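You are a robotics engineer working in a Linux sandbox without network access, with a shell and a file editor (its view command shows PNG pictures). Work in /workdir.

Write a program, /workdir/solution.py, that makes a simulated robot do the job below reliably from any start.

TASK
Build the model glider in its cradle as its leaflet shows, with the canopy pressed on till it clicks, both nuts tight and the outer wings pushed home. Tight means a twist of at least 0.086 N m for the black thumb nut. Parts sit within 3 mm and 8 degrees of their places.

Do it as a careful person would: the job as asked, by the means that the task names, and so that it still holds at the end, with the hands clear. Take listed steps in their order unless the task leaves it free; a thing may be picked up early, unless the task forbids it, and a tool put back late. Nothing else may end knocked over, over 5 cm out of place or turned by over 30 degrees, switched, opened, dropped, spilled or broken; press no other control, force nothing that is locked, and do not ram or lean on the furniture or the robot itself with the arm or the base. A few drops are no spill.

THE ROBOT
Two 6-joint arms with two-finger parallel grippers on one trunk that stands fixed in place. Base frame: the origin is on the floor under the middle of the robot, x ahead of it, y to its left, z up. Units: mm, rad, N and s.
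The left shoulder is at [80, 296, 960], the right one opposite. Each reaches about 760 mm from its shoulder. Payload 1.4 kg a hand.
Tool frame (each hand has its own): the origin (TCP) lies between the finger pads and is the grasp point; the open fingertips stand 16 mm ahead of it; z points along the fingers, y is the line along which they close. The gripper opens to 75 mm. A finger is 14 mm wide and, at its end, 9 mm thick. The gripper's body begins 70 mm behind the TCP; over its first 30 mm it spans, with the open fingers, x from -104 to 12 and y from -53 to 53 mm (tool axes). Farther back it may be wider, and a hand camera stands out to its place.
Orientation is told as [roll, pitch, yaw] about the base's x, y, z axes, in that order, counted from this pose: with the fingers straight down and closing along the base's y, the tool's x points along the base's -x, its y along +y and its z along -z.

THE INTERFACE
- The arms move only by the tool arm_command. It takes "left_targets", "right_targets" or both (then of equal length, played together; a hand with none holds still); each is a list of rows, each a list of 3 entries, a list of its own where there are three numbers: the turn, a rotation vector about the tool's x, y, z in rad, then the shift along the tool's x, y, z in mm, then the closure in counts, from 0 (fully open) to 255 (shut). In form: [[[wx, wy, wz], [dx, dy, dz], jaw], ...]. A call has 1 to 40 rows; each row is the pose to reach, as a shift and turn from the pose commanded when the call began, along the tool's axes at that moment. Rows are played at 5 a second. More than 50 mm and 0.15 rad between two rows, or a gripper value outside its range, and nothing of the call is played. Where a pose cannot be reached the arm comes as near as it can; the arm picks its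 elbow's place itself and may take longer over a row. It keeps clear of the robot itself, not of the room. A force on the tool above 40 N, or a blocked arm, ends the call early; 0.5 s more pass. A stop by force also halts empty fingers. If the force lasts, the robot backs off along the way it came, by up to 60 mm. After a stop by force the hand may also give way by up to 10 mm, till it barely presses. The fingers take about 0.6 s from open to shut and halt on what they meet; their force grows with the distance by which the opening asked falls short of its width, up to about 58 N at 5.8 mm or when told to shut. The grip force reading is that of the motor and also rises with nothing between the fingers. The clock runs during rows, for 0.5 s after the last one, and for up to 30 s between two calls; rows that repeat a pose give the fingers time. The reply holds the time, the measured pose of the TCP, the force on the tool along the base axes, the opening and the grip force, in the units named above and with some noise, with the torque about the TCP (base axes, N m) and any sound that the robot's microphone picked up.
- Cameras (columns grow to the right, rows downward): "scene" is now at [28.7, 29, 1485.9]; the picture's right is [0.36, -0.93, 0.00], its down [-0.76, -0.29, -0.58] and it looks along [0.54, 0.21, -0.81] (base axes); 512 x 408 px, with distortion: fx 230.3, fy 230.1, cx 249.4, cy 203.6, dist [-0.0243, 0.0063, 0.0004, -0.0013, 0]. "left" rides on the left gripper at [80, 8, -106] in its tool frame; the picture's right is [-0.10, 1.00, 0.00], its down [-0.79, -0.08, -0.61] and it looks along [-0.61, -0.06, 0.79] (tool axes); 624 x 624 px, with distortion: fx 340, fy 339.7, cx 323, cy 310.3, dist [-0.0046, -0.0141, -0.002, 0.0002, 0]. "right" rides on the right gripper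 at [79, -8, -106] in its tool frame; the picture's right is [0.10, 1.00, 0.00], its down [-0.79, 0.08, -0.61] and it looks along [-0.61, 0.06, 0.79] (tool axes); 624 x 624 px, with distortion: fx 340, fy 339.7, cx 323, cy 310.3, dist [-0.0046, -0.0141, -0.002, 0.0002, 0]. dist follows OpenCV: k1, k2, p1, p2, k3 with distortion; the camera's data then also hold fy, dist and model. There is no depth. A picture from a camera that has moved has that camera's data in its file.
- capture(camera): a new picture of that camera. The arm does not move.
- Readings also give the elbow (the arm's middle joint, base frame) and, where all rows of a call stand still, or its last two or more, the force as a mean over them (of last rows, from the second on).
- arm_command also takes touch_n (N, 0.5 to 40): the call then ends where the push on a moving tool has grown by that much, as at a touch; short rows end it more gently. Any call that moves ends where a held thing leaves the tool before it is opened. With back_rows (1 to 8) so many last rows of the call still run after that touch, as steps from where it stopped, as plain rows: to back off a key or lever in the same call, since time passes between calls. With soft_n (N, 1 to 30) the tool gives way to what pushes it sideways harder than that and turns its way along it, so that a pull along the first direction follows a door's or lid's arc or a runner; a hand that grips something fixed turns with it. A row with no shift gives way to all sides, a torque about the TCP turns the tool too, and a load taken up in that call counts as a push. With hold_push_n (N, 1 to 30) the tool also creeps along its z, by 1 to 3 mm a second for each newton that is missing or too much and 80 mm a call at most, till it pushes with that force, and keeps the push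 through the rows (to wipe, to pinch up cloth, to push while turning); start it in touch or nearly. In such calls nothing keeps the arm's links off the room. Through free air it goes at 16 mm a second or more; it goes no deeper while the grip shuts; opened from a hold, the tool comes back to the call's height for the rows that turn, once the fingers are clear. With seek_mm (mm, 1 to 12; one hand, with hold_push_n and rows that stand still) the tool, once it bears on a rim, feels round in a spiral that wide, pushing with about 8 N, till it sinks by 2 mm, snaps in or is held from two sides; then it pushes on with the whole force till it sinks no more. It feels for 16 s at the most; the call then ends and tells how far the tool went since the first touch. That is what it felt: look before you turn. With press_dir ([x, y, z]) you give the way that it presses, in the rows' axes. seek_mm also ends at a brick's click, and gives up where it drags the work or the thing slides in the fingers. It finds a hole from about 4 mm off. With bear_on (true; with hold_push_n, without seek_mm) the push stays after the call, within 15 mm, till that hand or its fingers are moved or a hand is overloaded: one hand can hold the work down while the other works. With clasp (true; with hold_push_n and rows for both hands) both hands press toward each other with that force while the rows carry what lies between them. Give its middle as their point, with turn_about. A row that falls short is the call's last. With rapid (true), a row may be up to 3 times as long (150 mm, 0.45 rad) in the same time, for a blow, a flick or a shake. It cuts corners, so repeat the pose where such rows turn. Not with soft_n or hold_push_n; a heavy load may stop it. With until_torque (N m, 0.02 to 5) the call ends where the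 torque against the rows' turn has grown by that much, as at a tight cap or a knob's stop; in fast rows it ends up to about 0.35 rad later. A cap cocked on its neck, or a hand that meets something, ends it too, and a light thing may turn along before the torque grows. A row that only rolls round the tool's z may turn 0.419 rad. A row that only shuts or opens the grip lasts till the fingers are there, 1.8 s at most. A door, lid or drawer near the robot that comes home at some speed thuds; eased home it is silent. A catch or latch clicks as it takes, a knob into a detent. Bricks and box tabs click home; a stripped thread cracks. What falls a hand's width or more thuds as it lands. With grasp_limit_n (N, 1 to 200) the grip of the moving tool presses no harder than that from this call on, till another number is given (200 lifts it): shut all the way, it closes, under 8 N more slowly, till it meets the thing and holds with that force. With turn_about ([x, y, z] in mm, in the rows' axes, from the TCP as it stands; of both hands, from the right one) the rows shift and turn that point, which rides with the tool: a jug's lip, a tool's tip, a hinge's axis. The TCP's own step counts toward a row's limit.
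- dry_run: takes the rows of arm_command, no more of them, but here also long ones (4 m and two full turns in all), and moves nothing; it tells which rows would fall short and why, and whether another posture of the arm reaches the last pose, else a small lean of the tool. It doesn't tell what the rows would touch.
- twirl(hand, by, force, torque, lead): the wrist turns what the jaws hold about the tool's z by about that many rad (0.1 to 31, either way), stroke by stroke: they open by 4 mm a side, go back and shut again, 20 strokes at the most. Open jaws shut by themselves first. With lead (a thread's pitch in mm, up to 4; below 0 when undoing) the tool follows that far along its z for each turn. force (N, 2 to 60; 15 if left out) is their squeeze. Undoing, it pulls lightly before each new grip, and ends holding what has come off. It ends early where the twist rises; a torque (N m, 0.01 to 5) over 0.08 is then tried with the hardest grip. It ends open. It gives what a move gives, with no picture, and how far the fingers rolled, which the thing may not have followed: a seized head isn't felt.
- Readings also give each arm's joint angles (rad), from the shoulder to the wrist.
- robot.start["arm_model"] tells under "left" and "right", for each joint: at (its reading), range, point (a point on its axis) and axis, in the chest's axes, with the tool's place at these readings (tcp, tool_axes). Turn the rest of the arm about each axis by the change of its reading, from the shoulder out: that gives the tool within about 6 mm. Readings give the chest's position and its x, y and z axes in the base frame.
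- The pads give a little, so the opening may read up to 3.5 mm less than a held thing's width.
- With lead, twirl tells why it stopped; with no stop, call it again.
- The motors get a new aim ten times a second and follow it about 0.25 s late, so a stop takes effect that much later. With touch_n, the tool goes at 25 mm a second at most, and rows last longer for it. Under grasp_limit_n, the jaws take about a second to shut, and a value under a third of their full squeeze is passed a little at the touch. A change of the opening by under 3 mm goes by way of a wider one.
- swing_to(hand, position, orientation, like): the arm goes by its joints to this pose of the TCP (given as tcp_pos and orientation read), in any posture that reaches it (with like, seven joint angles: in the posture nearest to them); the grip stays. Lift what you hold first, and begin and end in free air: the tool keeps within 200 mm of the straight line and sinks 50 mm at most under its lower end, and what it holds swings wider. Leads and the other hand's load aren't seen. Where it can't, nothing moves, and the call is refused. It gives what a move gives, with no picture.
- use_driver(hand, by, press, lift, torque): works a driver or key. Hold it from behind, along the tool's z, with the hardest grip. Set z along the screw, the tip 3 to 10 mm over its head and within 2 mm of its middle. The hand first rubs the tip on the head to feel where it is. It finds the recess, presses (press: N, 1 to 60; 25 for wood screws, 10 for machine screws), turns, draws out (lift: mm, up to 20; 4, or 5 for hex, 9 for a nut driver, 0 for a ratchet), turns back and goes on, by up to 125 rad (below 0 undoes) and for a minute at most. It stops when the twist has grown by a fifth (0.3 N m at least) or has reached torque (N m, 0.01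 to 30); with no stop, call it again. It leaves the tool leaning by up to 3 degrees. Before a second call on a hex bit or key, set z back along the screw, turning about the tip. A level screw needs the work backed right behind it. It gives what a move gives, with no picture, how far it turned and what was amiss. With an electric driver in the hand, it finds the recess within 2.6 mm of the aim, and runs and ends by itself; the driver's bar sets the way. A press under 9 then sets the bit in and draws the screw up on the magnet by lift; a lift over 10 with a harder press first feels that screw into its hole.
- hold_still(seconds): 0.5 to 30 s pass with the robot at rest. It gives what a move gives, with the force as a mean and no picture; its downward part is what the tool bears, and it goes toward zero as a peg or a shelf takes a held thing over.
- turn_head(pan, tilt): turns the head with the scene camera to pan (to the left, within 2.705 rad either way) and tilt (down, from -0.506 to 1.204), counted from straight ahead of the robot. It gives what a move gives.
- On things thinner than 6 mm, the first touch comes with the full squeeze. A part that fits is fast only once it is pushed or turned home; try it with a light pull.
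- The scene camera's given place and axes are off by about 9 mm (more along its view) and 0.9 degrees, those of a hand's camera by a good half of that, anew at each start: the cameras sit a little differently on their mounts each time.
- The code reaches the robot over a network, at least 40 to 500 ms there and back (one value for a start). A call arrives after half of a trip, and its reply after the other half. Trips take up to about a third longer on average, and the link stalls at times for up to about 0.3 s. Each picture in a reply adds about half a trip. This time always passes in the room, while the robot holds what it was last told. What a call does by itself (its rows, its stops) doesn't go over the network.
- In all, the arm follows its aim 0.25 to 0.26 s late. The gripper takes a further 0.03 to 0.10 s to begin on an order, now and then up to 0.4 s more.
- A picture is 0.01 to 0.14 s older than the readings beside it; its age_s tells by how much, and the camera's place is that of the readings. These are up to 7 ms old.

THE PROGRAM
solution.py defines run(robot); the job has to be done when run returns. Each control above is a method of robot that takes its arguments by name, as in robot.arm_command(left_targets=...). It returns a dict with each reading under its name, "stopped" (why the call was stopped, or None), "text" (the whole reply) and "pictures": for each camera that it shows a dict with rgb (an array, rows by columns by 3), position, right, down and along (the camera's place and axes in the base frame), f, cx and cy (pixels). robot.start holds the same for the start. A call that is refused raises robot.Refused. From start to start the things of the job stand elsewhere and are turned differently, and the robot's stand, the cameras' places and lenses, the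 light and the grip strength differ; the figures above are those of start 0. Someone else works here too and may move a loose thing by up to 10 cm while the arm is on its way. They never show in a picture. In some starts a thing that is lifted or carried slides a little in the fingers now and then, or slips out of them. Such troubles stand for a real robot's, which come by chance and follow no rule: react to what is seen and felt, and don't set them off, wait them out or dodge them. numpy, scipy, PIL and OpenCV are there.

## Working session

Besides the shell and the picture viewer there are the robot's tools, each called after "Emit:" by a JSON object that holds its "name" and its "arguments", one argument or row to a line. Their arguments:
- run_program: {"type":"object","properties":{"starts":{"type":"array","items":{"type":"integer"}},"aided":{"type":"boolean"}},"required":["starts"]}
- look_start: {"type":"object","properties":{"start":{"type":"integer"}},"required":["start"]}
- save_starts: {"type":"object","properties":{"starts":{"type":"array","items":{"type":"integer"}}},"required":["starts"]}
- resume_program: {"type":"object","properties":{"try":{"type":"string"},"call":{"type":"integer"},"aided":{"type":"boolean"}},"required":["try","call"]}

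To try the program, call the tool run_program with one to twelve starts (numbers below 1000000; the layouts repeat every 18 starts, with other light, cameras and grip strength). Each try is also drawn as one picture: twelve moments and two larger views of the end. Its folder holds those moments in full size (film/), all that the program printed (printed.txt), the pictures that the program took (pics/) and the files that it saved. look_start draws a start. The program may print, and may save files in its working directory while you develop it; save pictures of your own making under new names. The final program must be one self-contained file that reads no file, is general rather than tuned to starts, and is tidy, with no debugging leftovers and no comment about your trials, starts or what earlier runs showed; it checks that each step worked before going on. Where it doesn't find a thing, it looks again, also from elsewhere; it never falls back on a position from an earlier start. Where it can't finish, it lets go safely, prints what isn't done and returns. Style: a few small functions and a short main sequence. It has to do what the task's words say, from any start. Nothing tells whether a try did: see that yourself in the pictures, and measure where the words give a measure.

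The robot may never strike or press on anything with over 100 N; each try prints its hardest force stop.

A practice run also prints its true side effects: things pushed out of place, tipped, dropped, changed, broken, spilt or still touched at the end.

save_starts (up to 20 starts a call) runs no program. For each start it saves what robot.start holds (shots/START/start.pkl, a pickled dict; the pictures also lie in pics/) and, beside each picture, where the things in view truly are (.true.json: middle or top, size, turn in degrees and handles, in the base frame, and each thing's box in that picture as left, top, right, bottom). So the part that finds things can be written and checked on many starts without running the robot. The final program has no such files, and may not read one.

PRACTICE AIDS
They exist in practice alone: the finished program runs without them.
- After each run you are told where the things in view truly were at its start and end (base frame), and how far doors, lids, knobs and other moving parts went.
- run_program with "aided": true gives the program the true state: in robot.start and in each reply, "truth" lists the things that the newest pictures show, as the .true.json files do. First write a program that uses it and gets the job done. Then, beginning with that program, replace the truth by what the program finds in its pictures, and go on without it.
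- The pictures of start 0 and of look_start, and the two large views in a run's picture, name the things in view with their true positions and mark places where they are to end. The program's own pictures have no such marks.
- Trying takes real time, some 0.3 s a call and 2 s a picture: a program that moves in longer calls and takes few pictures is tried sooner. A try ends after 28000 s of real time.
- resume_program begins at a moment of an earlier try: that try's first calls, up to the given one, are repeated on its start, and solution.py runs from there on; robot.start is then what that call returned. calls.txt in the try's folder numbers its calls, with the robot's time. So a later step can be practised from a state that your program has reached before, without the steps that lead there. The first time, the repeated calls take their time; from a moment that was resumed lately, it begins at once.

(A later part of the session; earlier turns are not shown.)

```bash
cd /workdir && cat src/00_head.py src/10_geometry.py src/20_models.py
```

```text
"""Builds the model glider in its cradle, in the order of its leaflet. Units: mm, rad, N."""
import re
from collections import namedtuple
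from itertools import pairwise, product

import cv2
import numpy as np
from numpy.lib.stride_tricks import sliding_window_view
from numpy.linalg import norm
from scipy.ndimage import maximum_filter1d
from scipy.optimize import least_squares
from scipy.spatial import ConvexHull
from scipy.spatial.transform import Rotation

TABLE = 740.0
WORKSPACE = (160, 740), (-520, 620)
# ---------------------------------------------------------------- geometry

def rx(a):
    return np.array([[1, 0, 0], [0, np.cos(a), -np.sin(a)], [0, np.sin(a), np.cos(a)]])


def ry(a):
    return np.array([[np.cos(a), 0, np.sin(a)], [0, 1, 0], [-np.sin(a), 0, np.cos(a)]])


def rz(a):
    return np.array([[np.cos(a), -np.sin(a), 0], [np.sin(a), np.cos(a), 0], [0, 0, 1]])


def pose(position=(0, 0, 0), turn=np.eye(3)):
    matrix = np.eye(4)
    matrix[:3, :3], matrix[:3, 3] = turn, position
    return matrix


def inv(matrix):
    return pose(-matrix[:3, :3].T @ matrix[:3, 3], matrix[:3, :3].T)


def apply(matrix, points):
    return np.asarray(points, float) @ matrix[:3, :3].T + matrix[:3, 3]


def from_step(step):
    """The pose that a shift and a rotation vector stand for."""
    return pose(step[:3], Rotation.from_rotvec(step[3:6]).as_matrix())


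def to_step(matrix):
    return np.r_[matrix[:3, 3], Rotation.from_matrix(matrix[:3, :3]).as_rotvec()]


def heading(matrix):
    return np.arctan2(matrix[1, 0] - matrix[0, 1], matrix[0, 0] + matrix[1, 1])


def raised(matrix, height):
    return pose((0, 0, height)) @ matrix


def unit(vectors):
    return vectors / (norm(vectors, axis=-1, keepdims=True) + 1e-9)


def spread(shift, turn):
    """Standard deviations of a pose, from mm and degrees."""
    return np.r_[np.ones(3) * shift, np.ones(3) * np.radians(turn)]


class Shape:
    """Convex solids (colour, corners) and flat marks (colour, outline, normal), sampled along their edges and faces."""

    def __init__(self, solids, marks=()):
        self.solids, self.marks = solids, marks
        self.corners = np.vstack([item[1] for item in (*solids, *marks)])
        self.low, self.high = self.corners.min(0), self.corners.max(0)
        self.middle = (self.low + self.high) / 2
        self.radius = norm(self.corners - self.middle, axis=1).max()
        hulls = [ConvexHull(corners) for _, corners in solids]
        planes = [np.unique(hull.equations.round(4), axis=0) for hull in hulls]
        self.planes, self.first = np.vstack(planes), np.cumsum([0] + [len(p) for p in planes[:-1]])
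        self.sample_edges(hulls)
        self.sample_faces(hulls)
        self.probes = np.vstack([self.corners, self.points[::2], self.skin[:300]])

    def sample_edges(self, hulls):
        edges, base = [], 0
        for (colour, corners), hull in zip(self.solids, hulls):
            for i, k in np.argwhere(hull.neighbors > np.arange(len(hull.neighbors))[:, None]):
                one, other = hull.equations[[i, hull.neighbors[i, k]], :3]
                if colour and one @ other < 0.9999:
                    edges.append((*(base + np.delete(hull.simplices[i], k)), one, other, one + other, one @ other < 0.6, colour))
            base += len(corners)
        for colour, corners, normal in self.marks:
            for k, corner in enumerate(corners):
                inward = corners.mean(0) - corner
                edges.append((base + k, base + (k + 1) % len(corners), normal, normal, inward, True, colour))
            base += len(corners)
        start, end, *traits = map(np.array, zip(*edges))
        length = norm(self.corners[end] - self.corners[start], axis=1)
        count = np.maximum(1, np.round(length / np.clip(self.radius / 30, 0.7, 2))).astype(int)
        self.start, self.end, self.length = (np.repeat(v, count) for v in (start, end, length / count))
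        self.normal1, self.normal2, self.outward, self.sharp, self.colour = (np.repeat(v, count, axis=0) for v in traits)
        self.share = np.concatenate([(np.arange(n) + 0.5) / n for n in count])[:, None]
        self.points = self.corners[self.start] * (1 - self.share) + self.corners[self.end] * self.share
        self.along = unit(self.corners[self.end] - self.corners[self.start])

    def sample_faces(self, hulls, count=500):
        random = np.random.default_rng(0)
        faces = np.vstack([hull.points[hull.simplices] for hull in hulls])
        area = norm(np.cross(faces[:, 1] - faces[:, 0], faces[:, 2] - faces[:, 0]), axis=1)
        chosen = random.choice(len(faces), count, p=area / area.sum())
        self.skin = np.einsum('nk,nkd->nd', random.dirichlet((1, 1, 1), count), faces[chosen])
        self.skin_normal = np.vstack([hull.equations[:, :3] for hull in hulls])[chosen]
        self.skin_colour = np.repeat([colour for colour, _ in self.solids], [len(h.simplices) for h in hulls])[chosen]

    def distance(self, points):
        """A lower bound of each point's distance from the solids, negative inside."""
        return np.maximum.reduceat(points @ self.planes[:, :3].T + self.planes[:, 3], self.first, axis=1).min(1)

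    def gap(self, points, most):
        """How near the points come to the solids, if nearer than the most."""
        near = points[((points > self.low - most) & (points < self.high + most)).all(1)]
        return min(self.distance(near).min(), most) if len(near) else most

    def hides(self, points, eye, grow):
        """Which points the solids, grown by so much, hide from the eye."""
        ray = eye - points
        nearest = np.clip(((self.middle - points) * ray).sum(1) / (ray * ray).sum(1), 0, 1)
        near = norm(points + nearest[:, None] * ray - self.middle, axis=1) < self.radius + 3
        room = grow - points[near] @ self.planes[:, :3].T - self.planes[:, 3]
        rate = ray[near] @ self.planes[:, :3].T + 1e-9
        enter = np.maximum.reduceat(np.where(rate < 0, room / rate, 0), self.first, axis=1)
        leave = np.minimum.reduceat(np.where(rate > 0, room / rate, 1), self.first, axis=1)
        near[near] = (np.maximum(enter, 0) < leave).any(1)
        return near

    def outline(self, eye):
        """The edge samples that show from the eye, and which of them lie on the silhouette."""
        one, other = (((eye - self.points) * normal).sum(1) for normal in (self.normal1, self.normal2))
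        shown = np.flatnonzero(np.where(self.sharp, np.maximum(one, other) > 0, one * other < 0))
        shown = shown[~self.hides(self.points[shown], eye, -0.15)]
        return shown, (one * other < 0)[shown]


class Thing:
    """A rigid body. Its place is given in its parent's frame, or in the base frame if it has none."""

    def __init__(self, name, shape, place=None, parent=None):
        self.name, self.shape, self.place, self.parent = name, shape, place, parent

    @property
    def pose(self):
        return self.parent.pose @ self.place if self.parent else self.place

    @property
    def middle(self):
        return apply(self.pose, self.shape.middle)

    def put(self, where, parent):
        self.parent, self.place = parent, from_step(to_step(inv(parent.pose) @ where if parent else where))

    def rides_on(self, other):
        return self is other or (self.parent is not None and self.parent.rides_on(other))
# ---------------------------------------------------------------- models of the parts

UP, SPARE_SLOT = (0, 0, 1), (0, 80, 0)
COLOURS = {  # typical colour, tolerance of its tint, darkest and lightest value
    'mat': ((75, 115, 92), 0.03, 40, 190), 'white': ((240, 238, 232), 0.035, 130, 400), 'black': ((42, 44, 43), 0.05, 0, 75),
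    'grey': ((68, 70, 72), 0.025, 45, 150), 'steel': ((160, 155, 155), 0.05, 70, 400), 'hole': ((120, 110, 100), 1.0, 0, 400),
    'blue': ((38, 64, 135), 0.08, 50, 230), 'red': ((226, 55, 48), 0.07, 110, 400), 'green': ((58, 185, 92), 0.05, 110, 300),
    'orange': ((237, 122, 38), 0.045, 150, 400), 'yellow': ((160, 135, 22), 0.06, 60, 400), 'brass': ((110, 96, 22), 0.07, 45, 400),
    'copper': ((130, 62, 20), 0.08, 35, 300), 'wood': ((152, 106, 61), 0.04, 60, 250), 'ply': ((205, 173, 116), 0.03, 120, 400)}


def mirrored(points):
    points = np.array(points, float)
    return np.vstack([points, points[::-1] * (1, -1, 1)])


def box(x0, x1, y0, y1, z0, z1):
    return np.array(list(product((x0, x1), (y0, y1), (z0, z1))), float)


def slab(outline, z0, z1):
    return mirrored([(x, y, z) for z in (z0, z1) for x, y in outline])


def oblong(x0, x1, half, z):
    return mirrored([(x0, half, z), (x1, half, z)])


def ring(x, z, radius, count=16):
    angles = np.arange(count) * 2 * np.pi / count
    return np.c_[x + radius * np.cos(angles), radius * np.sin(angles), np.full(count, z)]


def upright(x, *profile, count=24):
    """A turned body on a vertical axis, from (height, radius) pairs."""
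    return np.vstack([ring(x, z, radius, count) for z, radius in profile])


def lying(z, *profile, count=20):
    """A turned body along x, from (x, radius) pairs."""
    return upright(z, *profile, count=count)[:, ::-1]


def cradle_shape():
    def cheek(x0, x1, y0, y1, z0, z1):
        return np.array([(x, y, z) for x in (x0, x1) for y, z in ((y0, z0), (y1, z0), (y1, z1), (y0 + ~4.46, z1), (y0, z1 - ~2.26))])
    plate, half, end, top, post, post_half, inner, outer = ~8.46, ~23.54, ~55.14, ~29.76, ~45.54, ~14.40, ~18.51, ~40.99
    cheeks = [cheek(x0, x1, inner, half, top, ~46.66) for x0, x1 in ((-end, -outer), (outer, end))]
    cheeks.append(cheek(~188.05, ~200.11, ~9.44, post_half, post, ~55.70))
    solids = [('ply', slab([(~-71.01, 36), (~223.84, 36)], 0, plate)), ('wood', box(-end, end, -half, half, plate, top)),
              ('wood', box(~182.18, ~205.90, -post_half, post_half, plate, post))]
    return Shape(solids + [('wood', c * (1, side, 1)) for c in cheeks for side in (1, -1)], [('hole', oblong(~-26.76, ~34.45, ~3.69, top), UP)])


def fuselage_shape():
    deck, half, seat, seat_half, tail, tail_half = ~29.76, ~17.82, ~45.71, ~13.71, ~31.57, ~9.15
    sections = [(~-116.56, ~2.92, ~23.14, 15), (~-110.58, ~8.03, ~26.55, 8), (~-98.81, ~12.78, ~29.18, 3), (~-80.57, ~16.35, deck, 0),
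                (~-59.17, half, deck, 0), (~50.91, half, deck, 0), (~80.08, ~13.51, deck, 8), (~107.30, ~6.74, deck, 18)]
    hull = mirrored([(x, w, top - drop) for x, w, top, _ in sections for drop in (0, 1)])
    belly = mirrored([point for x, w, top, low in sections for point in
                      ((x, w - 0.3, top - 1), (x, w - 0.3, 0.6 * low + 0.4 * top), (x, 0.7 * w, 0.9 * low + 0.1 * top), (x, 0.4 * w, low))])
    solids = [('white', hull), ('', belly), ('black', lying(~23.75, (105, 5), (159, 5))), ('black', box(~-30.60, ~29.19, -3, 3, ~-8.09, 0)),
              ('white', slab([(~-3.89, seat_half), (~50.53, seat_half), (~76.06, ~9.75), (~89.26, ~6.03)], deck, seat)),
              ('white', box(~158.80, ~232.09, -tail_half, tail_half, ~17.77, tail))]
    for x, foot, top, radius in ((~19.32, seat, ~63.20, 2.4), (~43.26, seat, ~52.14, 2), (~175.06, tail, ~45.12, 2.4), (~195.02, tail, ~37.89, 2)):
        solids.append(('steel', upright(x, (foot, radius), (top, radius), count=12)))
    holes = [ring(~-68.60, deck, ~7.44, 24), oblong(~-55.16, ~-14.16, ~9.50, deck), oblong(~65.27, ~83.06, ~2.87, seat), oblong(~207.02, ~226.86, ~2.90, tail)]
    x0, x1, z0, z1 = ~-55.58, ~44.25, ~17.96, ~22.00
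    stripe = np.array([(x0, half, z0), (x1, half, z0), (x1, half, z1), (x0, half, z1)])
    return Shape(solids, [('hole', hole, UP) for hole in holes] + [('hole', stripe * (1, side, 1), (0, side, 0)) for side in (1, -1)])


def aerofoil(y, front=-28, rear=28, thickness=1.0):
    profile = [(-28, 0), (-28, ~4.52), (~-25.23, ~7.15), (~-17.18, ~9.60), (-8, 10), (~6.29, ~8.37), (28, ~2.96), (28, 0)]
    return np.array([(front + (x + 28) / 56 * (rear - front), y, z * thickness) for x, z in profile])


def centre_shape():
    end, front, rear, under, over, slope = ~44.37, ~-13.12, ~-3.19, ~3.21, ~6.16, ~0.12
    sections = ((end, 0, 0), (~65.29, 0, 0), (~70.24, ~2.47, ~0.96))
    tongue = np.array([(x, y, z + slope * (y - end)) for y, dx, dz in sections for x in (front + dx, rear - dx) for z in (under + dz, over - dz)])
    return Shape([('white', mirrored(aerofoil(end))), ('black', tongue), ('black', tongue * (1, -1, 1))],
                 [('hole', ring(~-10.13, ~9.85, ~2.84), UP), ('hole', ring(~13.83, ~6.05, ~2.34), UP)])


def wing_shape(colour, side):
    joint = aerofoil(~40.23)
    outer = [joint, aerofoil(~110.49, ~-25.94, ~24.84, ~0.87), aerofoil(~155.09, ~-20.12, ~20.91, ~0.66), aerofoil(170, ~-9.25, ~16.84, ~0.41)]
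    x0, x1, z0, z1 = ~-13.67, ~-2.60, ~3.43, ~6.82
    socket = np.array([(x0, 0, z0), (x1, 0, z0), (x1, 0, z1), (x0, 0, z1)])
    return Shape([('white', np.vstack([aerofoil(0), joint]) * (1, side, 1)), (colour, np.vstack(outer) * (1, side, 1))],
                 [('hole', socket, (0, -side, 0))])


def tailplane_shape():
    top, tip = ~5.74, ~66.18
    return Shape([('orange', slab([(~-21.29, ~12.00), (~-10.30, ~58.09), (~-1.22, tip), (21, tip)], 0, top))],
                 [('hole', ring(~-7.19, top, ~2.93), UP), ('hole', ring(~12.84, top, ~2.41), UP)])


def pod_shape():
    axis, radius, rear, hub, prop, half, tab = ~48.75, ~9.15, ~12.06, ~19.08, ~22.10, ~4.46, ~8.59
    stations = ((3, 0.5, ~2.41), (~15.41, ~1.09, ~4.09), (~30.24, 0.8, ~2.17))
    blade = np.array([(prop + s * dx, y, s * dz) for y, dx, dz in stations for s in (1, -1)] + [(prop + 1, 13, 0), (prop - 1, 13, 0)])
    return Shape([('grey', lying(axis, (~-22.15, ~2.20), (~-17.07, ~7.13), (~-9.11, radius), (rear, radius))),
                  ('copper', lying(axis, (rear, 7.5), (hub, 7.5))), ('black', lying(axis, (hub, ~3.75), (~24.70, ~3.58), (~29.49, 0.5), count=10)),
                  ('black', blade + (0, 0, axis)), ('black', blade * (1, -1, -1) + (0, 0, axis)),
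                  ('grey', box(~-10.57, ~10.49, -half, half, 12, axis - 7)), ('grey', box(-tab, tab, -2.5, 2.5, 0, 12))])


def fin_shape():
    top = ~55.86
    outline = ((~-12.14, 0), (~4.82, ~51.88), (~9.84, top), (~25.66, top), (~29.83, ~51.95), (~25.81, 0))
    return Shape([('blue', mirrored([(x, 3, z) for x, z in outline])), ('blue', box(-9.5, 9.5, -2.5, 2.5, -11, 0))])


def canopy_shape():
    sections = ((-46, ~5.68, ~1.77), (~-37.92, ~12.07, ~10.95), (~-23.34, ~16.35, ~17.62), (~0.08, ~17.39, ~21.23), (~24.62, ~17.27, ~20.98), (46, ~16.47, ~19.01))
    arch = np.abs([(np.cos(a), np.sin(a)) for a in np.linspace(0, np.pi / 2, 7)]) ** ~0.63
    return Shape([('blue', mirrored([(x, half * c, height * s) for x, half, height in sections for c, s in arch]))])


def battery_shape():
    label = ~16.88
    return Shape([('yellow', box(-20, 20, -9, 9, 0, 24))], [('yellow', oblong(-label, label, ~6.39, 24), UP)])


def weight_shape():
    return Shape([('brass', upright(0, (0, 5.5), (1.5, 7), (22.5, 7), (24, 5.5)))])


def nut_shape():
    radius = ~8.96
    return Shape([('black', upright(0, (0, radius), (~10.05, radius)))])


def rack_shape(front, rear, half, rail):
    """A holder's plate and its two rails, under a part that lies on them."""
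    return Shape([('wood', box(front, rear, -half, half, -18, -12))]
                 + [('wood', box(front + 5, rear - 5, y - 4, y + 4, -12, 0)) for y in (rail, -rail)])


def trestle_shape():
    """The fuselage's holder, under the fuselage."""
    cheeks = [box(x, x + 20, y, y + 8, 0, 16) for x, y in product((-60, 36), (-26, 18))]
    return Shape([('wood', block) for block in (box(-61, 189, -26, 26, -16, 0), box(165, 189, -15, 15, 0, 16), *cheeks)])


def stand_shape():
    """The fin's holder with its spare slot, under the fin."""
    return Shape([('wood', box(-25, 25, -20, 100, -20, 0))], [('hole', oblong(-10.5, 10.5, 3.5, 0) + SPARE_SLOT, UP)])


def finger_shape(side):
    """A finger in the tool's frame, with the jaws shut."""
    sections = ((16, -6.6, 5.7, 0.3, 2.7), (2.2, -18.6, 5.8, 0.35, 5.0), (-12.8, -31.9, 5.9, 1.15, 7.7), (-54.4, -68.7, 6.2, 3.5, 25.0))
    corners = np.array([(x, side * y, z) for z, far, near, inner, outer in sections for x in (far, near) for y in (inner, outer)])
    return Shape([('', corners[k:k + 8]) for k in (0, 4, 8)] + [('', box(-97, 6.2, -25 * side, 26 * side, -64, -55))],
                 [('hole', corners[[2, 6, 14, 15, 11, 3]], (1, 0, 0)), ('hole', corners[[0, 4, 12, 14, 6, 2]], (0, -side, 0))])


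def hand_shape():
    """The gripper's body, the wrist and the camera on its stalk, in the tool's frame."""
    camera = apply(pose((80, 0, -106), ry(-0.66)), box(-15, 15, -24, 24, -28, 0))
    return Shape([('black', box(-104, 12, -53, 53, -100, -62)), ('', upright(-44, (-200, 70), (-125, 70), (-100, 35), count=8)),
                  ('black', camera), ('', box(0, 85, -20, 20, -140, -112))])
```

```bash
cd /workdir && cat src/30_vision.py src/40_arm.py
```

```text
# ---------------------------------------------------------------- vision

class Picture:
    """A picture with its camera's pose, its colours balanced on the green mat."""

    def __init__(self, shot, camera):
        self.camera, self.eye, self.maps = camera, camera[:3, 3], {}
        self.matrix = np.array([[shot['f'], 0, shot['cx']], [0, shot['fy'], shot['cy']], [0, 0, 1]])
        self.dist = np.array(shot['dist'], float)
        self.rgb = shot['rgb'].astype('f4')
        hue, saturation, value = cv2.split(cv2.cvtColor(self.rgb, cv2.COLOR_RGB2HSV))
        mat = (abs(hue - 145) < 30) & (abs(saturation - 0.37) < 0.17) & (value > 40)
        gain = COLOURS['mat'][0] / np.median(self.rgb[mat], axis=0) if mat.mean() > 0.02 else np.ones(3)
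        self.tint, self.light = tint_and_light(cv2.GaussianBlur(self.rgb, (0, 0), 0.6) * gain.astype('f4'))
        self.free = np.pad(np.ones(np.array(mat.shape) - 12, 'u1'), 6)

    def cover(self, things):
        """Leaves out the part of the picture that these things take up."""
        for thing in things:
            for _, corners in thing.shape.solids[:1 if thing.name in ('left', 'right') else None]:
                outline = cv2.convexHull(self.project(apply(thing.pose, corners)).clip(-3000, 3000).round().astype('i4'))
                cv2.fillConvexPoly(self.free, outline, 0)
                cv2.polylines(self.free, [outline], True, 0, 6)

    def project(self, points):
        local = (points - self.eye) @ self.camera[:3, :3]
        x, y = (local[..., k] / np.maximum(local[..., 2], 1e-3) for k in (0, 1))
        k1, k2, p1, p2, _ = self.dist
        r2 = np.minimum(x * x + y * y, 2.5)
        radial = 1 + k1 * r2 + k2 * r2 * r2
        u, v = x * radial + 2 * p1 * x * y + p2 * (r2 + 2 * x * x), y * radial + p1 * (r2 + 2 * y * y) + 2 * p2 * x * y
        return np.stack([u, v], -1) * np.diag(self.matrix)[:2] + self.matrix[:2, 2]

    def is_free(self, pixels):
        at = np.clip(pixels.round(), 0, np.array(self.free.shape[::-1]) - 1).astype(int)
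        return self.free[at[..., 1], at[..., 0]] > 0

    def shows(self, points, blockers=(), grow=0.4):
        shown = self.is_free(self.project(points))
        for thing in blockers:
            into = inv(thing.pose)
            shown[shown] = ~thing.shape.hides(apply(into, points[shown]), apply(into, self.eye), grow)
        return shown

    def likeness(self, colour):
        """For each pixel, from 0 to 1, how well it suits the colour."""
        if colour not in self.maps:
            rgb, tolerance, darkest, lightest = COLOURS[colour]
            off_tint = norm(self.tint - tint_and_light(np.array(rgb, 'f4'))[0], axis=-1) / tolerance
            off_light = (self.light - np.clip(self.light, np.log(darkest + 10), np.log(lightest + 10))) / 0.15
            self.maps[colour] = np.exp(-0.5 * (off_tint ** 2 + off_light ** 2)).astype('f4')
        return self.maps[colour]

    def suits(self, colours, pixels):
        """The likeness at rows of pixels, each row for its own colour."""
        result = np.zeros(pixels.shape[:2], 'f4')
        for colour in set(colours):
            result[colours == colour] = pick(self.likeness(colour), pixels[colours == colour])
        return result


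def camera_pose(shot):
    return pose(shot['position'], Rotation.from_matrix(np.c_[shot['right'], shot['down'], shot['along']]).as_matrix())


def tint_and_light(rgb):
    return (rgb + 12) / (rgb + 12).sum(-1, keepdims=True), np.log(rgb.max(-1) + 10)


def pick(image, pixels, kind=cv2.INTER_LINEAR):
    return cv2.remap(image, pixels.astype('f4'), None, kind, borderMode=cv2.BORDER_REPLICATE)


def trace(picture, thing, scene):
    """The thing's edge samples that the picture should show: points, pixels, outward normals in the picture,
    their shift per mm of the point's shift, lengths in pixels, colours, and which lie on the silhouette."""
    shape, where = thing.shape, thing.pose
    index, rim = shape.outline(apply(inv(where), picture.eye))
    points = apply(where, shape.points[index])
    shown = picture.shows(points, [other for other in scene if other is not thing])
    index, rim, points = index[shown], rim[shown], points[shown]
    pixels = picture.project(points)
    slope = np.stack([(picture.project(points + 0.01 * axis) - pixels) / 0.01 for axis in np.eye(3)], 2)
    along, outward = (np.einsum('nij,nj->ni', slope, v[index] @ where[:3, :3].T) for v in (shape.along, shape.outward))
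    normal = unit(along[:, ::-1] * (1, -1))
    normal *= np.where((normal * outward).sum(1) < 0, -1, 1)[:, None]
    length = norm(along, axis=1) * shape.length[index]
    return points, pixels, normal, np.einsum('ni,nij->nj', normal, slope), length, shape.colour[index], rim, index


def edge_profile(picture, pixels, normal, colours, reach):
    """Along each normal, in half pixels out to the reach: the picture's gradient, and from 0 to 1 how much it looks like that edge."""
    offsets = np.arange(-reach - 0.5, reach + 0.6, 0.5)
    line = pixels[:, None] + offsets[:, None] * normal[:, None]
    across = (normal[:, ::-1] * (1, -1))[:, None]
    rgb = sum(pick(picture.rgb, line + k * across, cv2.INTER_CUBIC) for k in (-1, 0, 1)) / 3
    gradient = norm(rgb[:, 2:] - rgb[:, :-2], axis=2)
    inside = picture.suits(colours, line[:, 1:-1] - 1.8 * normal[:, None])
    peak = gradient >= maximum_filter1d(gradient, 5, axis=1)
    strength = np.maximum(gradient - 3, 0)
    return gradient, peak * strength / (strength + 8) * (0.3 + 0.7 * inside)


def gather(pictures, things, scene, pivot, reach):
    """For all shown edge samples: their outward shift in pixels per step of the pivot, their weights and their profiles."""
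    rows = []
    for picture, thing in product(pictures, things):
        points, pixels, normal, slope, length, colours, rim, _ = trace(picture, thing, scene)
        if len(points):
            shift = np.c_[slope @ pivot[:3, :3], np.cross(points - pivot[:3, 3], slope) @ pivot[:3, :3], rim]
            rows.append((shift, np.minimum(length, 4), *edge_profile(picture, pixels, normal, colours, reach)))
    return [np.concatenate(column) for column in zip(*rows)]


def coarse_step(shift, weight, likely, sigma, reach):
    """The step that lays the most edge samples on likely edges, by an annealed random search."""
    random = np.random.default_rng(0)
    rows = random.choice(len(weight), 250, p=weight / weight.sum())
    shift, likely = shift[rows, :6], likely[rows]
    steps = random.normal(size=(3000, 6)) * sigma * random.uniform(0.3, 1.3, (3000, 1))
    for blur in np.geomspace(max(reach / 8, 1.2), 0.8, 5):
        near = np.exp(-0.5 * (np.arange(-6, 6.1, 0.5) / blur) ** 2)
        padded = np.pad(likely, ((0, 0), (13, 13)))
        table = (sliding_window_view(padded, len(near), axis=1) * near).max(2)
        at = np.clip(np.rint(2 * (steps @ shift.T + reach) + 1).astype(int), 0, table.shape[1] - 1)
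        score = 60 * table[np.arange(len(rows)), at].mean(1) - 0.5 * ((steps / sigma) ** 2).sum(1)
        best = steps[np.argsort(-score)[:60]]
        scatter = np.linalg.inv(6 * shift.T @ shift / len(rows) / blur ** 2 + np.diag(4 / sigma ** 2))
        steps = np.vstack([best, np.repeat(best, 16, 0) + random.normal(size=(960, 6)) @ np.linalg.cholesky(scatter).T])
    return best[0]


def nearest_edges(gradient, likely, reach):
    """For each profile, the offset of its likeliest edge near the middle, and how likely that is."""
    offsets = np.arange(-reach, reach + 0.1, 0.5)
    at = 1 + (likely * np.exp(-0.5 * (offsets / (0.55 * reach)) ** 2))[:, 1:-1].argmax(1)
    before, here, after = (gradient[np.arange(len(at)), at + k] for k in (-1, 0, 1))
    fraction = np.clip(0.25 * (before - after) / np.minimum(before + after - 2 * here, -1e-6), -0.25, 0.25)
    return offsets[at] + fraction, likely[np.arange(len(at)), at]


def fit(pictures, thing, sigma, scene, pivot=None):
    """Moves the thing, with all that rides on it, until its edges lie on those in the pictures. Sigma tells how far off
    it may be, along and about the pivot's axes. Returns the share of its outline that the pictures bear out."""
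    things = [other for other in scene if other.rides_on(thing)]
    pivot = pose(thing.middle, thing.pose[:3, :3]) if pivot is None else pivot
    grip, step = inv(pivot) @ thing.pose, np.zeros(7)
    prior = np.diag(np.r_[sigma, 0.25] ** -2.0)
    for stage, reach in enumerate((2, 0, 4, 3, 2.5, 2.5)):
        reach = reach or np.clip(np.ceil(2.5 * np.percentile(norm(shift[:, :6] * sigma, axis=1), 80)), 5, 40)
        rows = gather(pictures, things, scene, pivot @ from_step(step), reach)
        if not rows or rows[1].sum() < 25:
            return 0.0
        shift, weight, gradient, likely = rows
        if stage == 1:
            step[:6] = coarse_step(shift, weight, likely, sigma, reach)
        elif stage > 1:
            offset, sure = nearest_edges(gradient, likely, reach)
            offset, change = offset - shift[:, 6] * step[6], np.zeros(7)
            for _ in range(4):
                miss = offset - shift @ change
                trust = weight * sure / (1 + (miss / (reach / 4)) ** 2) ** 2 / (1 + weight.sum() / 1200)
                change = np.linalg.solve(shift.T * trust @ shift + prior, shift.T @ (trust * offset) - prior @ step)
            step += change
        thing.put(pivot @ from_step(step) @ grip, thing.parent)
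    return float(np.average(np.minimum(sure / 0.5, 1) * np.exp(-0.5 * (miss / 0.9) ** 2), weights=weight))


def colour_scores(picture, shape, poses):
    """For each pose, how well the faces' colours show within the outline and not just outside of it."""
    skin = np.flatnonzero((shape.skin_colour != '') & (shape.distance(shape.skin) > -0.2))[:110]
    edge = np.random.default_rng(0).choice(np.flatnonzero((shape.normal1 != shape.normal2).any(1)), 260)
    turns, shifts = poses[:, :3, :3], poses[:, None, :3, 3]
    view = unit(np.einsum('nji,nj->ni', turns, picture.eye - poses[:, :3, 3]) - shape.middle)
    margin = 2 + 2 * norm(picture.eye - poses[0, :3, 3]) / picture.matrix[0, 0]
    facing = np.maximum(shape.skin_normal[skin] @ view.T, 0)
    on_rim = (shape.normal1[edge] @ view.T) * (shape.normal2[edge] @ view.T) < 0
    inside, outside = (picture.project(points @ turns.transpose(0, 2, 1) + shifts).transpose(1, 0, 2)
                       for points in (shape.skin[skin], shape.points[edge] + margin * unit(shape.outward[edge])))
    within = np.where(picture.is_free(inside), picture.suits(shape.skin_colour[skin], inside), 0.3)
    beyond = np.where(picture.is_free(outside), picture.suits(shape.colour[edge], outside), 0.3)
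    return (within * facing).sum(0) / (facing.sum(0) + 1e-6) * (1 - (beyond * on_rim).sum(0) / (on_rim.sum(0) + 1e-6))


def level_poses(places, rest):
    """The resting pose, turned about the vertical and shifted, for rows of (x, y, heading)."""
    poses = np.tile(np.eye(4), (len(places), 1, 1))
    poses[:, :3, :3], poses[:, :2, 3] = Rotation.from_euler('z', places[:, 2:]).as_matrix(), places[:, :2]
    return poses @ rest


def guesses(picture, shape, rest, blockers, count=3):
    """The likeliest few poses of a shape that rests so somewhere on the table, judged by colours."""
    random, middle = np.random.default_rng(0), apply(rest, shape.middle)
    rest, pitch = pose(-middle * (1, 1, 0)) @ rest, np.clip(shape.radius / 5, 3, 12)
    grid = np.array(list(product(np.arange(*WORKSPACE[0], pitch), np.arange(*WORKSPACE[1], pitch), middle[2:])))
    grid = grid[picture.shows(grid)]
    size = int(np.clip(shape.radius * picture.matrix[0, 0] / (picture.eye[2] - TABLE) / 2, 1, 15))
    near_mat = cv2.dilate(picture.likeness('mat'), np.ones((4 * size + 9,) * 2))
    promise = cv2.blur(picture.likeness(max(COLOURS, key=list(shape.skin_colour).count)), (size, size)) * near_mat
    promise = promise[tuple(picture.project(grid).round().astype(int).T[::-1])] * picture.shows(grid, blockers, 3.0)
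    seeds = grid[np.argsort(-promise)[:min(500, (promise > 0.15).sum())], :2]
    if not len(seeds):
        return []
    places = np.c_[seeds[random.integers(len(seeds), size=3000)], random.uniform(-np.pi, np.pi, 3000)]
    scale = np.array([pitch, pitch, 0.25])
    for shrink in (1, 0.6, 0.35, 0.2, 0):
        scores = colour_scores(picture, shape, level_poses(places, rest))
        order = np.argsort(-scores)
        cells = np.floor(places[order] / (scale * (3, 3, 2) * max(shrink, 0.6)))
        best = order[np.sort(np.unique(cells, axis=0, return_index=True)[1])][:60]
        places = np.repeat(places[best], 12, 0)
        places[np.arange(len(places)) % 12 > 0] += random.normal(size=(11 * len(best), 3)) * scale * shrink
    found = []
    for where, score in zip(level_poses(places[::12], rest), scores[best]):
        if score > 0.2 and all(norm(apply(where, shape.corners) - apply(other, shape.corners), axis=1).max() > shape.radius for other in found):
            found.append(where)
    return found[:count]
# ---------------------------------------------------------------- arms

DOWN = np.diag([-1.0, 1, -1])
LINKS, ELBOW_BEND, WRIST_TO_TCP = np.array([264, np.hypot(245, 60), 74]), np.arctan2(60, 245), np.array([44, 0, 166.35])
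LOWEST, HIGHEST = np.array([-2.5, -1.5, 0.4, -1.536, -1.536, -2.059]), np.array([2.5, 2.059, 3.05, 1.536, 1.536, 2.059])
# What the readings miss: the shoulder's shift, the joints' offsets, their flex and play under load, and the tool's seat.
ERROR_SPREAD = np.r_[20, 20, 5, 0.05, 0.012, 0.012, 0.03, 0.03, 0.03, 0.002, 0.002, 0.005, 0.005, [0.002] * 4, spread(0.7, 0.4)]
USUAL_ERRORS = np.r_[np.zeros(9), 0.001, 0.001, 0.005, 0.002, [0.002] * 4, np.zeros(6)]


class Trouble(Exception):
    """A step has not gone as it should."""


def link_ends(joints):
    """Radius and height of the elbow, of the forearm's end and of the wrist, from the shoulder."""
    slopes = np.cumsum(joints[1:4]) - (0, ELBOW_BEND, 0)
    return 20 + np.cumsum(LINKS * np.sin(slopes)), np.cumsum(LINKS * np.cos(slopes))


def forward(joints):
    radius, height = link_ends(joints)
    turn = rz(joints[0]) @ ry(joints[1:4].sum() - np.pi) @ rx(joints[4]) @ rz(joints[5]) @ DOWN
    return pose(rz(joints[0]) @ (radius[2], 0, height[2]) + turn @ WRIST_TO_TCP, turn)


def inverse(tool):
    """The joints for a pose of the tool, or for an array of poses. Out of reach, the elbow comes out beyond its limit."""
    turn = tool[..., :3, :3] @ DOWN
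    x, y, z = np.moveaxis(tool[..., :3, 3] - tool[..., :3, :3] @ WRIST_TO_TCP, -1, 0)
    azimuth = np.arctan2(y, x)
    cos, sin = np.cos(azimuth)[..., None], np.sin(azimuth)[..., None]
    outward, sideways = cos * turn[..., 0, :] + sin * turn[..., 1, :], cos * turn[..., 1, :] - sin * turn[..., 0, :]
    slope = np.pi + np.arctan2(outward[..., 2], turn[..., 2, 2])
    radius, height = np.hypot(x, y) - 20 - LINKS[2] * np.sin(slope), z - LINKS[2] * np.cos(slope)
    stretch = (radius ** 2 + height ** 2 - LINKS[0] ** 2 - LINKS[1] ** 2) / (2 * LINKS[0] * LINKS[1])
    bend = np.arccos(stretch.clip(-1, 1))
    shoulder = np.arctan2(radius, height) - np.arctan2(LINKS[1] * np.sin(bend), LINKS[0] + LINKS[1] * np.cos(bend))
    elbow, lean, roll = bend + ELBOW_BEND, -np.arcsin(sideways[..., 2].clip(-1, 1)), np.arctan2(sideways[..., 0], sideways[..., 1])
    return np.stack([azimuth, shoulder, elbow, slope - shoulder - elbow, lean, roll], -1)


def leeway(joints):
    return np.minimum(joints - LOWEST, HIGHEST - joints).min(-1)


def deflection(joints, errors):
    """How far the links stand from the joints' readings."""
    (elbow, forearm, wrist), slope = link_ends(joints)[0], joints[1:4].sum()
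    hand = wrist + 66 * np.sin(slope) * np.cos(joints[4])
    load = 0.01 * np.array([1.2 * elbow + forearm + 1.2 * hand, forearm + 1.2 * hand - 2.2 * elbow,
                            1.2 * (hand - forearm), 55 * np.sin(joints[4]) * np.cos(slope)])
    return errors[3:9] + np.r_[0, errors[9:13] * load + errors[13:17] * np.tanh(load / 0.05), 0]


def separation(one, other, lever=100):
    """The distance between two poses in mm, a turn counted at the end of a lever."""
    return norm(to_step(inv(one) @ other) * (1, 1, 1, lever, lever, lever))


def steps_between(start, end, stride):
    """Evenly spaced joints from start to end, near enough to each other for rows."""
    steps = (to_step(inv(forward(a)) @ forward(b)) for a, b in pairwise(np.linspace(start, end, 5)))
    sweep = 4 * max(max(norm(step[:3]), 333 * norm(step[3:])) for step in steps)
    return list(np.linspace(start, end, int(sweep / stride) + 2)[1:])


class Arm(Thing):
    """An arm with its hand and camera. Its pose is that of the fingers, corrected for what the readings miss."""

    def __init__(self, robot, name, side):
        super().__init__(name, hand_shape())
        self.robot, self.side, self.shoulder = robot, side, pose((60, 300 * side, 960))
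        self.errors, self.sightings, self.jaw, self.load, self.clicked = USUAL_ERRORS.copy(), [], 0, None, False
        self.fingers = {side: Thing('finger', finger_shape(side), parent=self) for side in (1, -1)}
        self.take(robot.start)
        self.aim = self.joints
        self.mount = self.rated_mount = inv(self.shoulder @ forward(self.joints)) @ camera_pose(robot.start['pictures'][name])

    def tool(self, joints, errors=None):
        errors = self.errors if errors is None else errors
        return pose(errors[:3]) @ self.shoulder @ forward(joints + deflection(joints, errors)) @ from_step(errors[17:])

    def solve_roughly(self, tools):
        return inverse(inv(pose(self.errors[:3]) @ self.shoulder) @ tools @ from_step(-self.errors[17:])) - self.errors[3:9]

    def solve(self, tool):
        """The joints' readings at which the fingers truly have this pose."""
        rough = self.solve_roughly(tool)
        return rough + self.errors[3:9] - deflection(rough, self.errors)

    @property
    def pull(self):
        """By how many mm the command lies beyond the fingers. Each is worth about a newton, the first three apart."""
        return (forward(self.aim) - forward(self.joints))[:3, 3]

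    def take(self, reply):
        turn = Rotation.from_euler('xyz', reply[self.name + '_orientation']).as_matrix() @ DOWN
        self.read(pose(reply[self.name + '_tcp_pos'], turn))
        self.width = reply[self.name + '_width']
        self.clicked |= bool(re.search('heard:.*(snap|click)', reply['text']))
        self.force, self.torque = np.array(reply[self.name + '_wrist_force']), np.array(reply[self.name + '_ft_torque'])  #dev
        for side, finger in self.fingers.items():
            finger.place = pose((0, side * self.width / 2, 0))
        return reply

    def read(self, reading):
        self.joints = inverse(inv(self.shoulder) @ reading)
        self.place = self.tool(self.joints)

    def look(self):
        shot = self.robot.capture(camera=self.name)['pictures'][self.name]
        self.read(camera_pose(shot) @ inv(self.rated_mount))
        picture = Picture(shot, self.pose @ self.mount)
        picture.shot, picture.joints = shot, self.joints
        picture.cover([self, *self.fingers.values()])
        return picture

    def find_fingers(self, shots):
        """Finds how the camera sits on the hand, from pictures of the open fingers."""
        pictures = [Picture(shot, self.mount) for shot in shots]
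        one = Thing('finger', self.fingers[1].shape, self.fingers[1].place)
        other = Thing('finger', self.fingers[-1].shape, inv(one.place) @ self.fingers[-1].place, one)
        for shift in (5, 1):
            fit(pictures, one, spread(shift, 0.4), [one, other], self.mount)
        self.mount = self.fingers[1].place @ inv(one.pose) @ self.mount

    def calibrate(self, landmark):
        """Finds the errors that best explain where the camera has seen a fixed landmark."""
        def misses(scaled):
            errors = USUAL_ERRORS + scaled * ERROR_SPREAD
            seen = [to_step(inv(landmark) @ self.tool(joints, errors) @ self.mount @ sighting) for joints, sighting in self.sightings]
            return np.r_[(np.array(seen) / spread(0.5, 0.15)).ravel(), scaled]
        scaled = least_squares(misses, (self.errors - USUAL_ERRORS) / ERROR_SPREAD, max_nfev=8).x
        self.errors = USUAL_ERRORS + scaled * ERROR_SPREAD
        self.place = self.tool(self.joints)

    def play(self, path, stride=40, **options):
        """Commands the joints through the path, and keeps track of where the command ends. False if a twist ended it."""
        path = [joints for start, end in pairwise([self.aim, *path]) for joints in steps_between(start, end, stride)]
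        for first in range(0, len(path), 40):
            part, origin = path[first:first + 40], inv(forward(self.aim))
            rows = [[step[3:].tolist(), step[:3].tolist(), self.jaw] for step in (to_step(origin @ forward(joints)) for joints in part)]
            reply = self.take(self.robot.arm_command(**{self.name + '_targets': rows}, rapid=stride > 45, **options))
            short = re.search(r'as far as the arm can: row (\d+)', reply['text'])
            self.aim = part[int(short[1]) - 1] if short else self.joints if reply['stopped'] else part[-1]
            if 'torque grew' in (reply['stopped'] or ''):
                return False
            if short or reply['stopped']:
                raise Trouble(f'the {self.name} arm was stopped: {reply["stopped"] or "out of reach"}')
        return True

    def follow(self, corners):
        """Moves through these joints' readings, in free air."""
        lag = np.clip(self.aim - self.joints, -0.015, 0.015)
        self.play(np.clip(np.array(corners) + lag, LOWEST + 0.005, HIGHEST - 0.005))

    def line_to(self, goal, stride):
        """Moves the fingers straight to the goal."""
        step, lag = to_step(inv(self.pose) @ goal), self.aim - self.joints
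        shares = np.linspace(0, 1, int(separation(self.pose, goal, 330) / stride) + 2)[1:]
        path = [self.solve(self.pose @ from_step(share * step)) + lag for share in shares]
        if leeway(np.array(path)).min() < 0:
            raise Trouble(f'the {self.name} arm cannot reach that far')
        if norm(self.pull) > 16:
            raise Trouble(f'the {self.name} arm is held up')
        self.play(path)

    def settle(self, goal, within=0.5, tries=6):
        """Moves to the goal, and makes up for the joints' friction until the readings agree."""
        for _ in range(tries):
            if separation(self.pose, goal, 30) < within:
                break
            self.line_to(goal, 15)
            note(' s', self, goal)  #dev

    def open_to(self, width):
        self.jaw = int(np.clip(round(255 * (1 - width / 75)), 0, 255))
        self.play([self.aim])

    def renew_aim(self):
        """Sets the command outright, which rows only ever change by steps."""
        self.aim = self.joints + np.clip(self.aim - self.joints, -0.015, 0.015)
        tool = self.shoulder @ forward(self.aim)
        turn = Rotation.from_matrix(tool[:3, :3] @ DOWN).as_euler('xyz')
        self.take(self.robot.swing_to(hand=self.name, position=tool[:3, 3].tolist(), orientation=turn.tolist()))
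```

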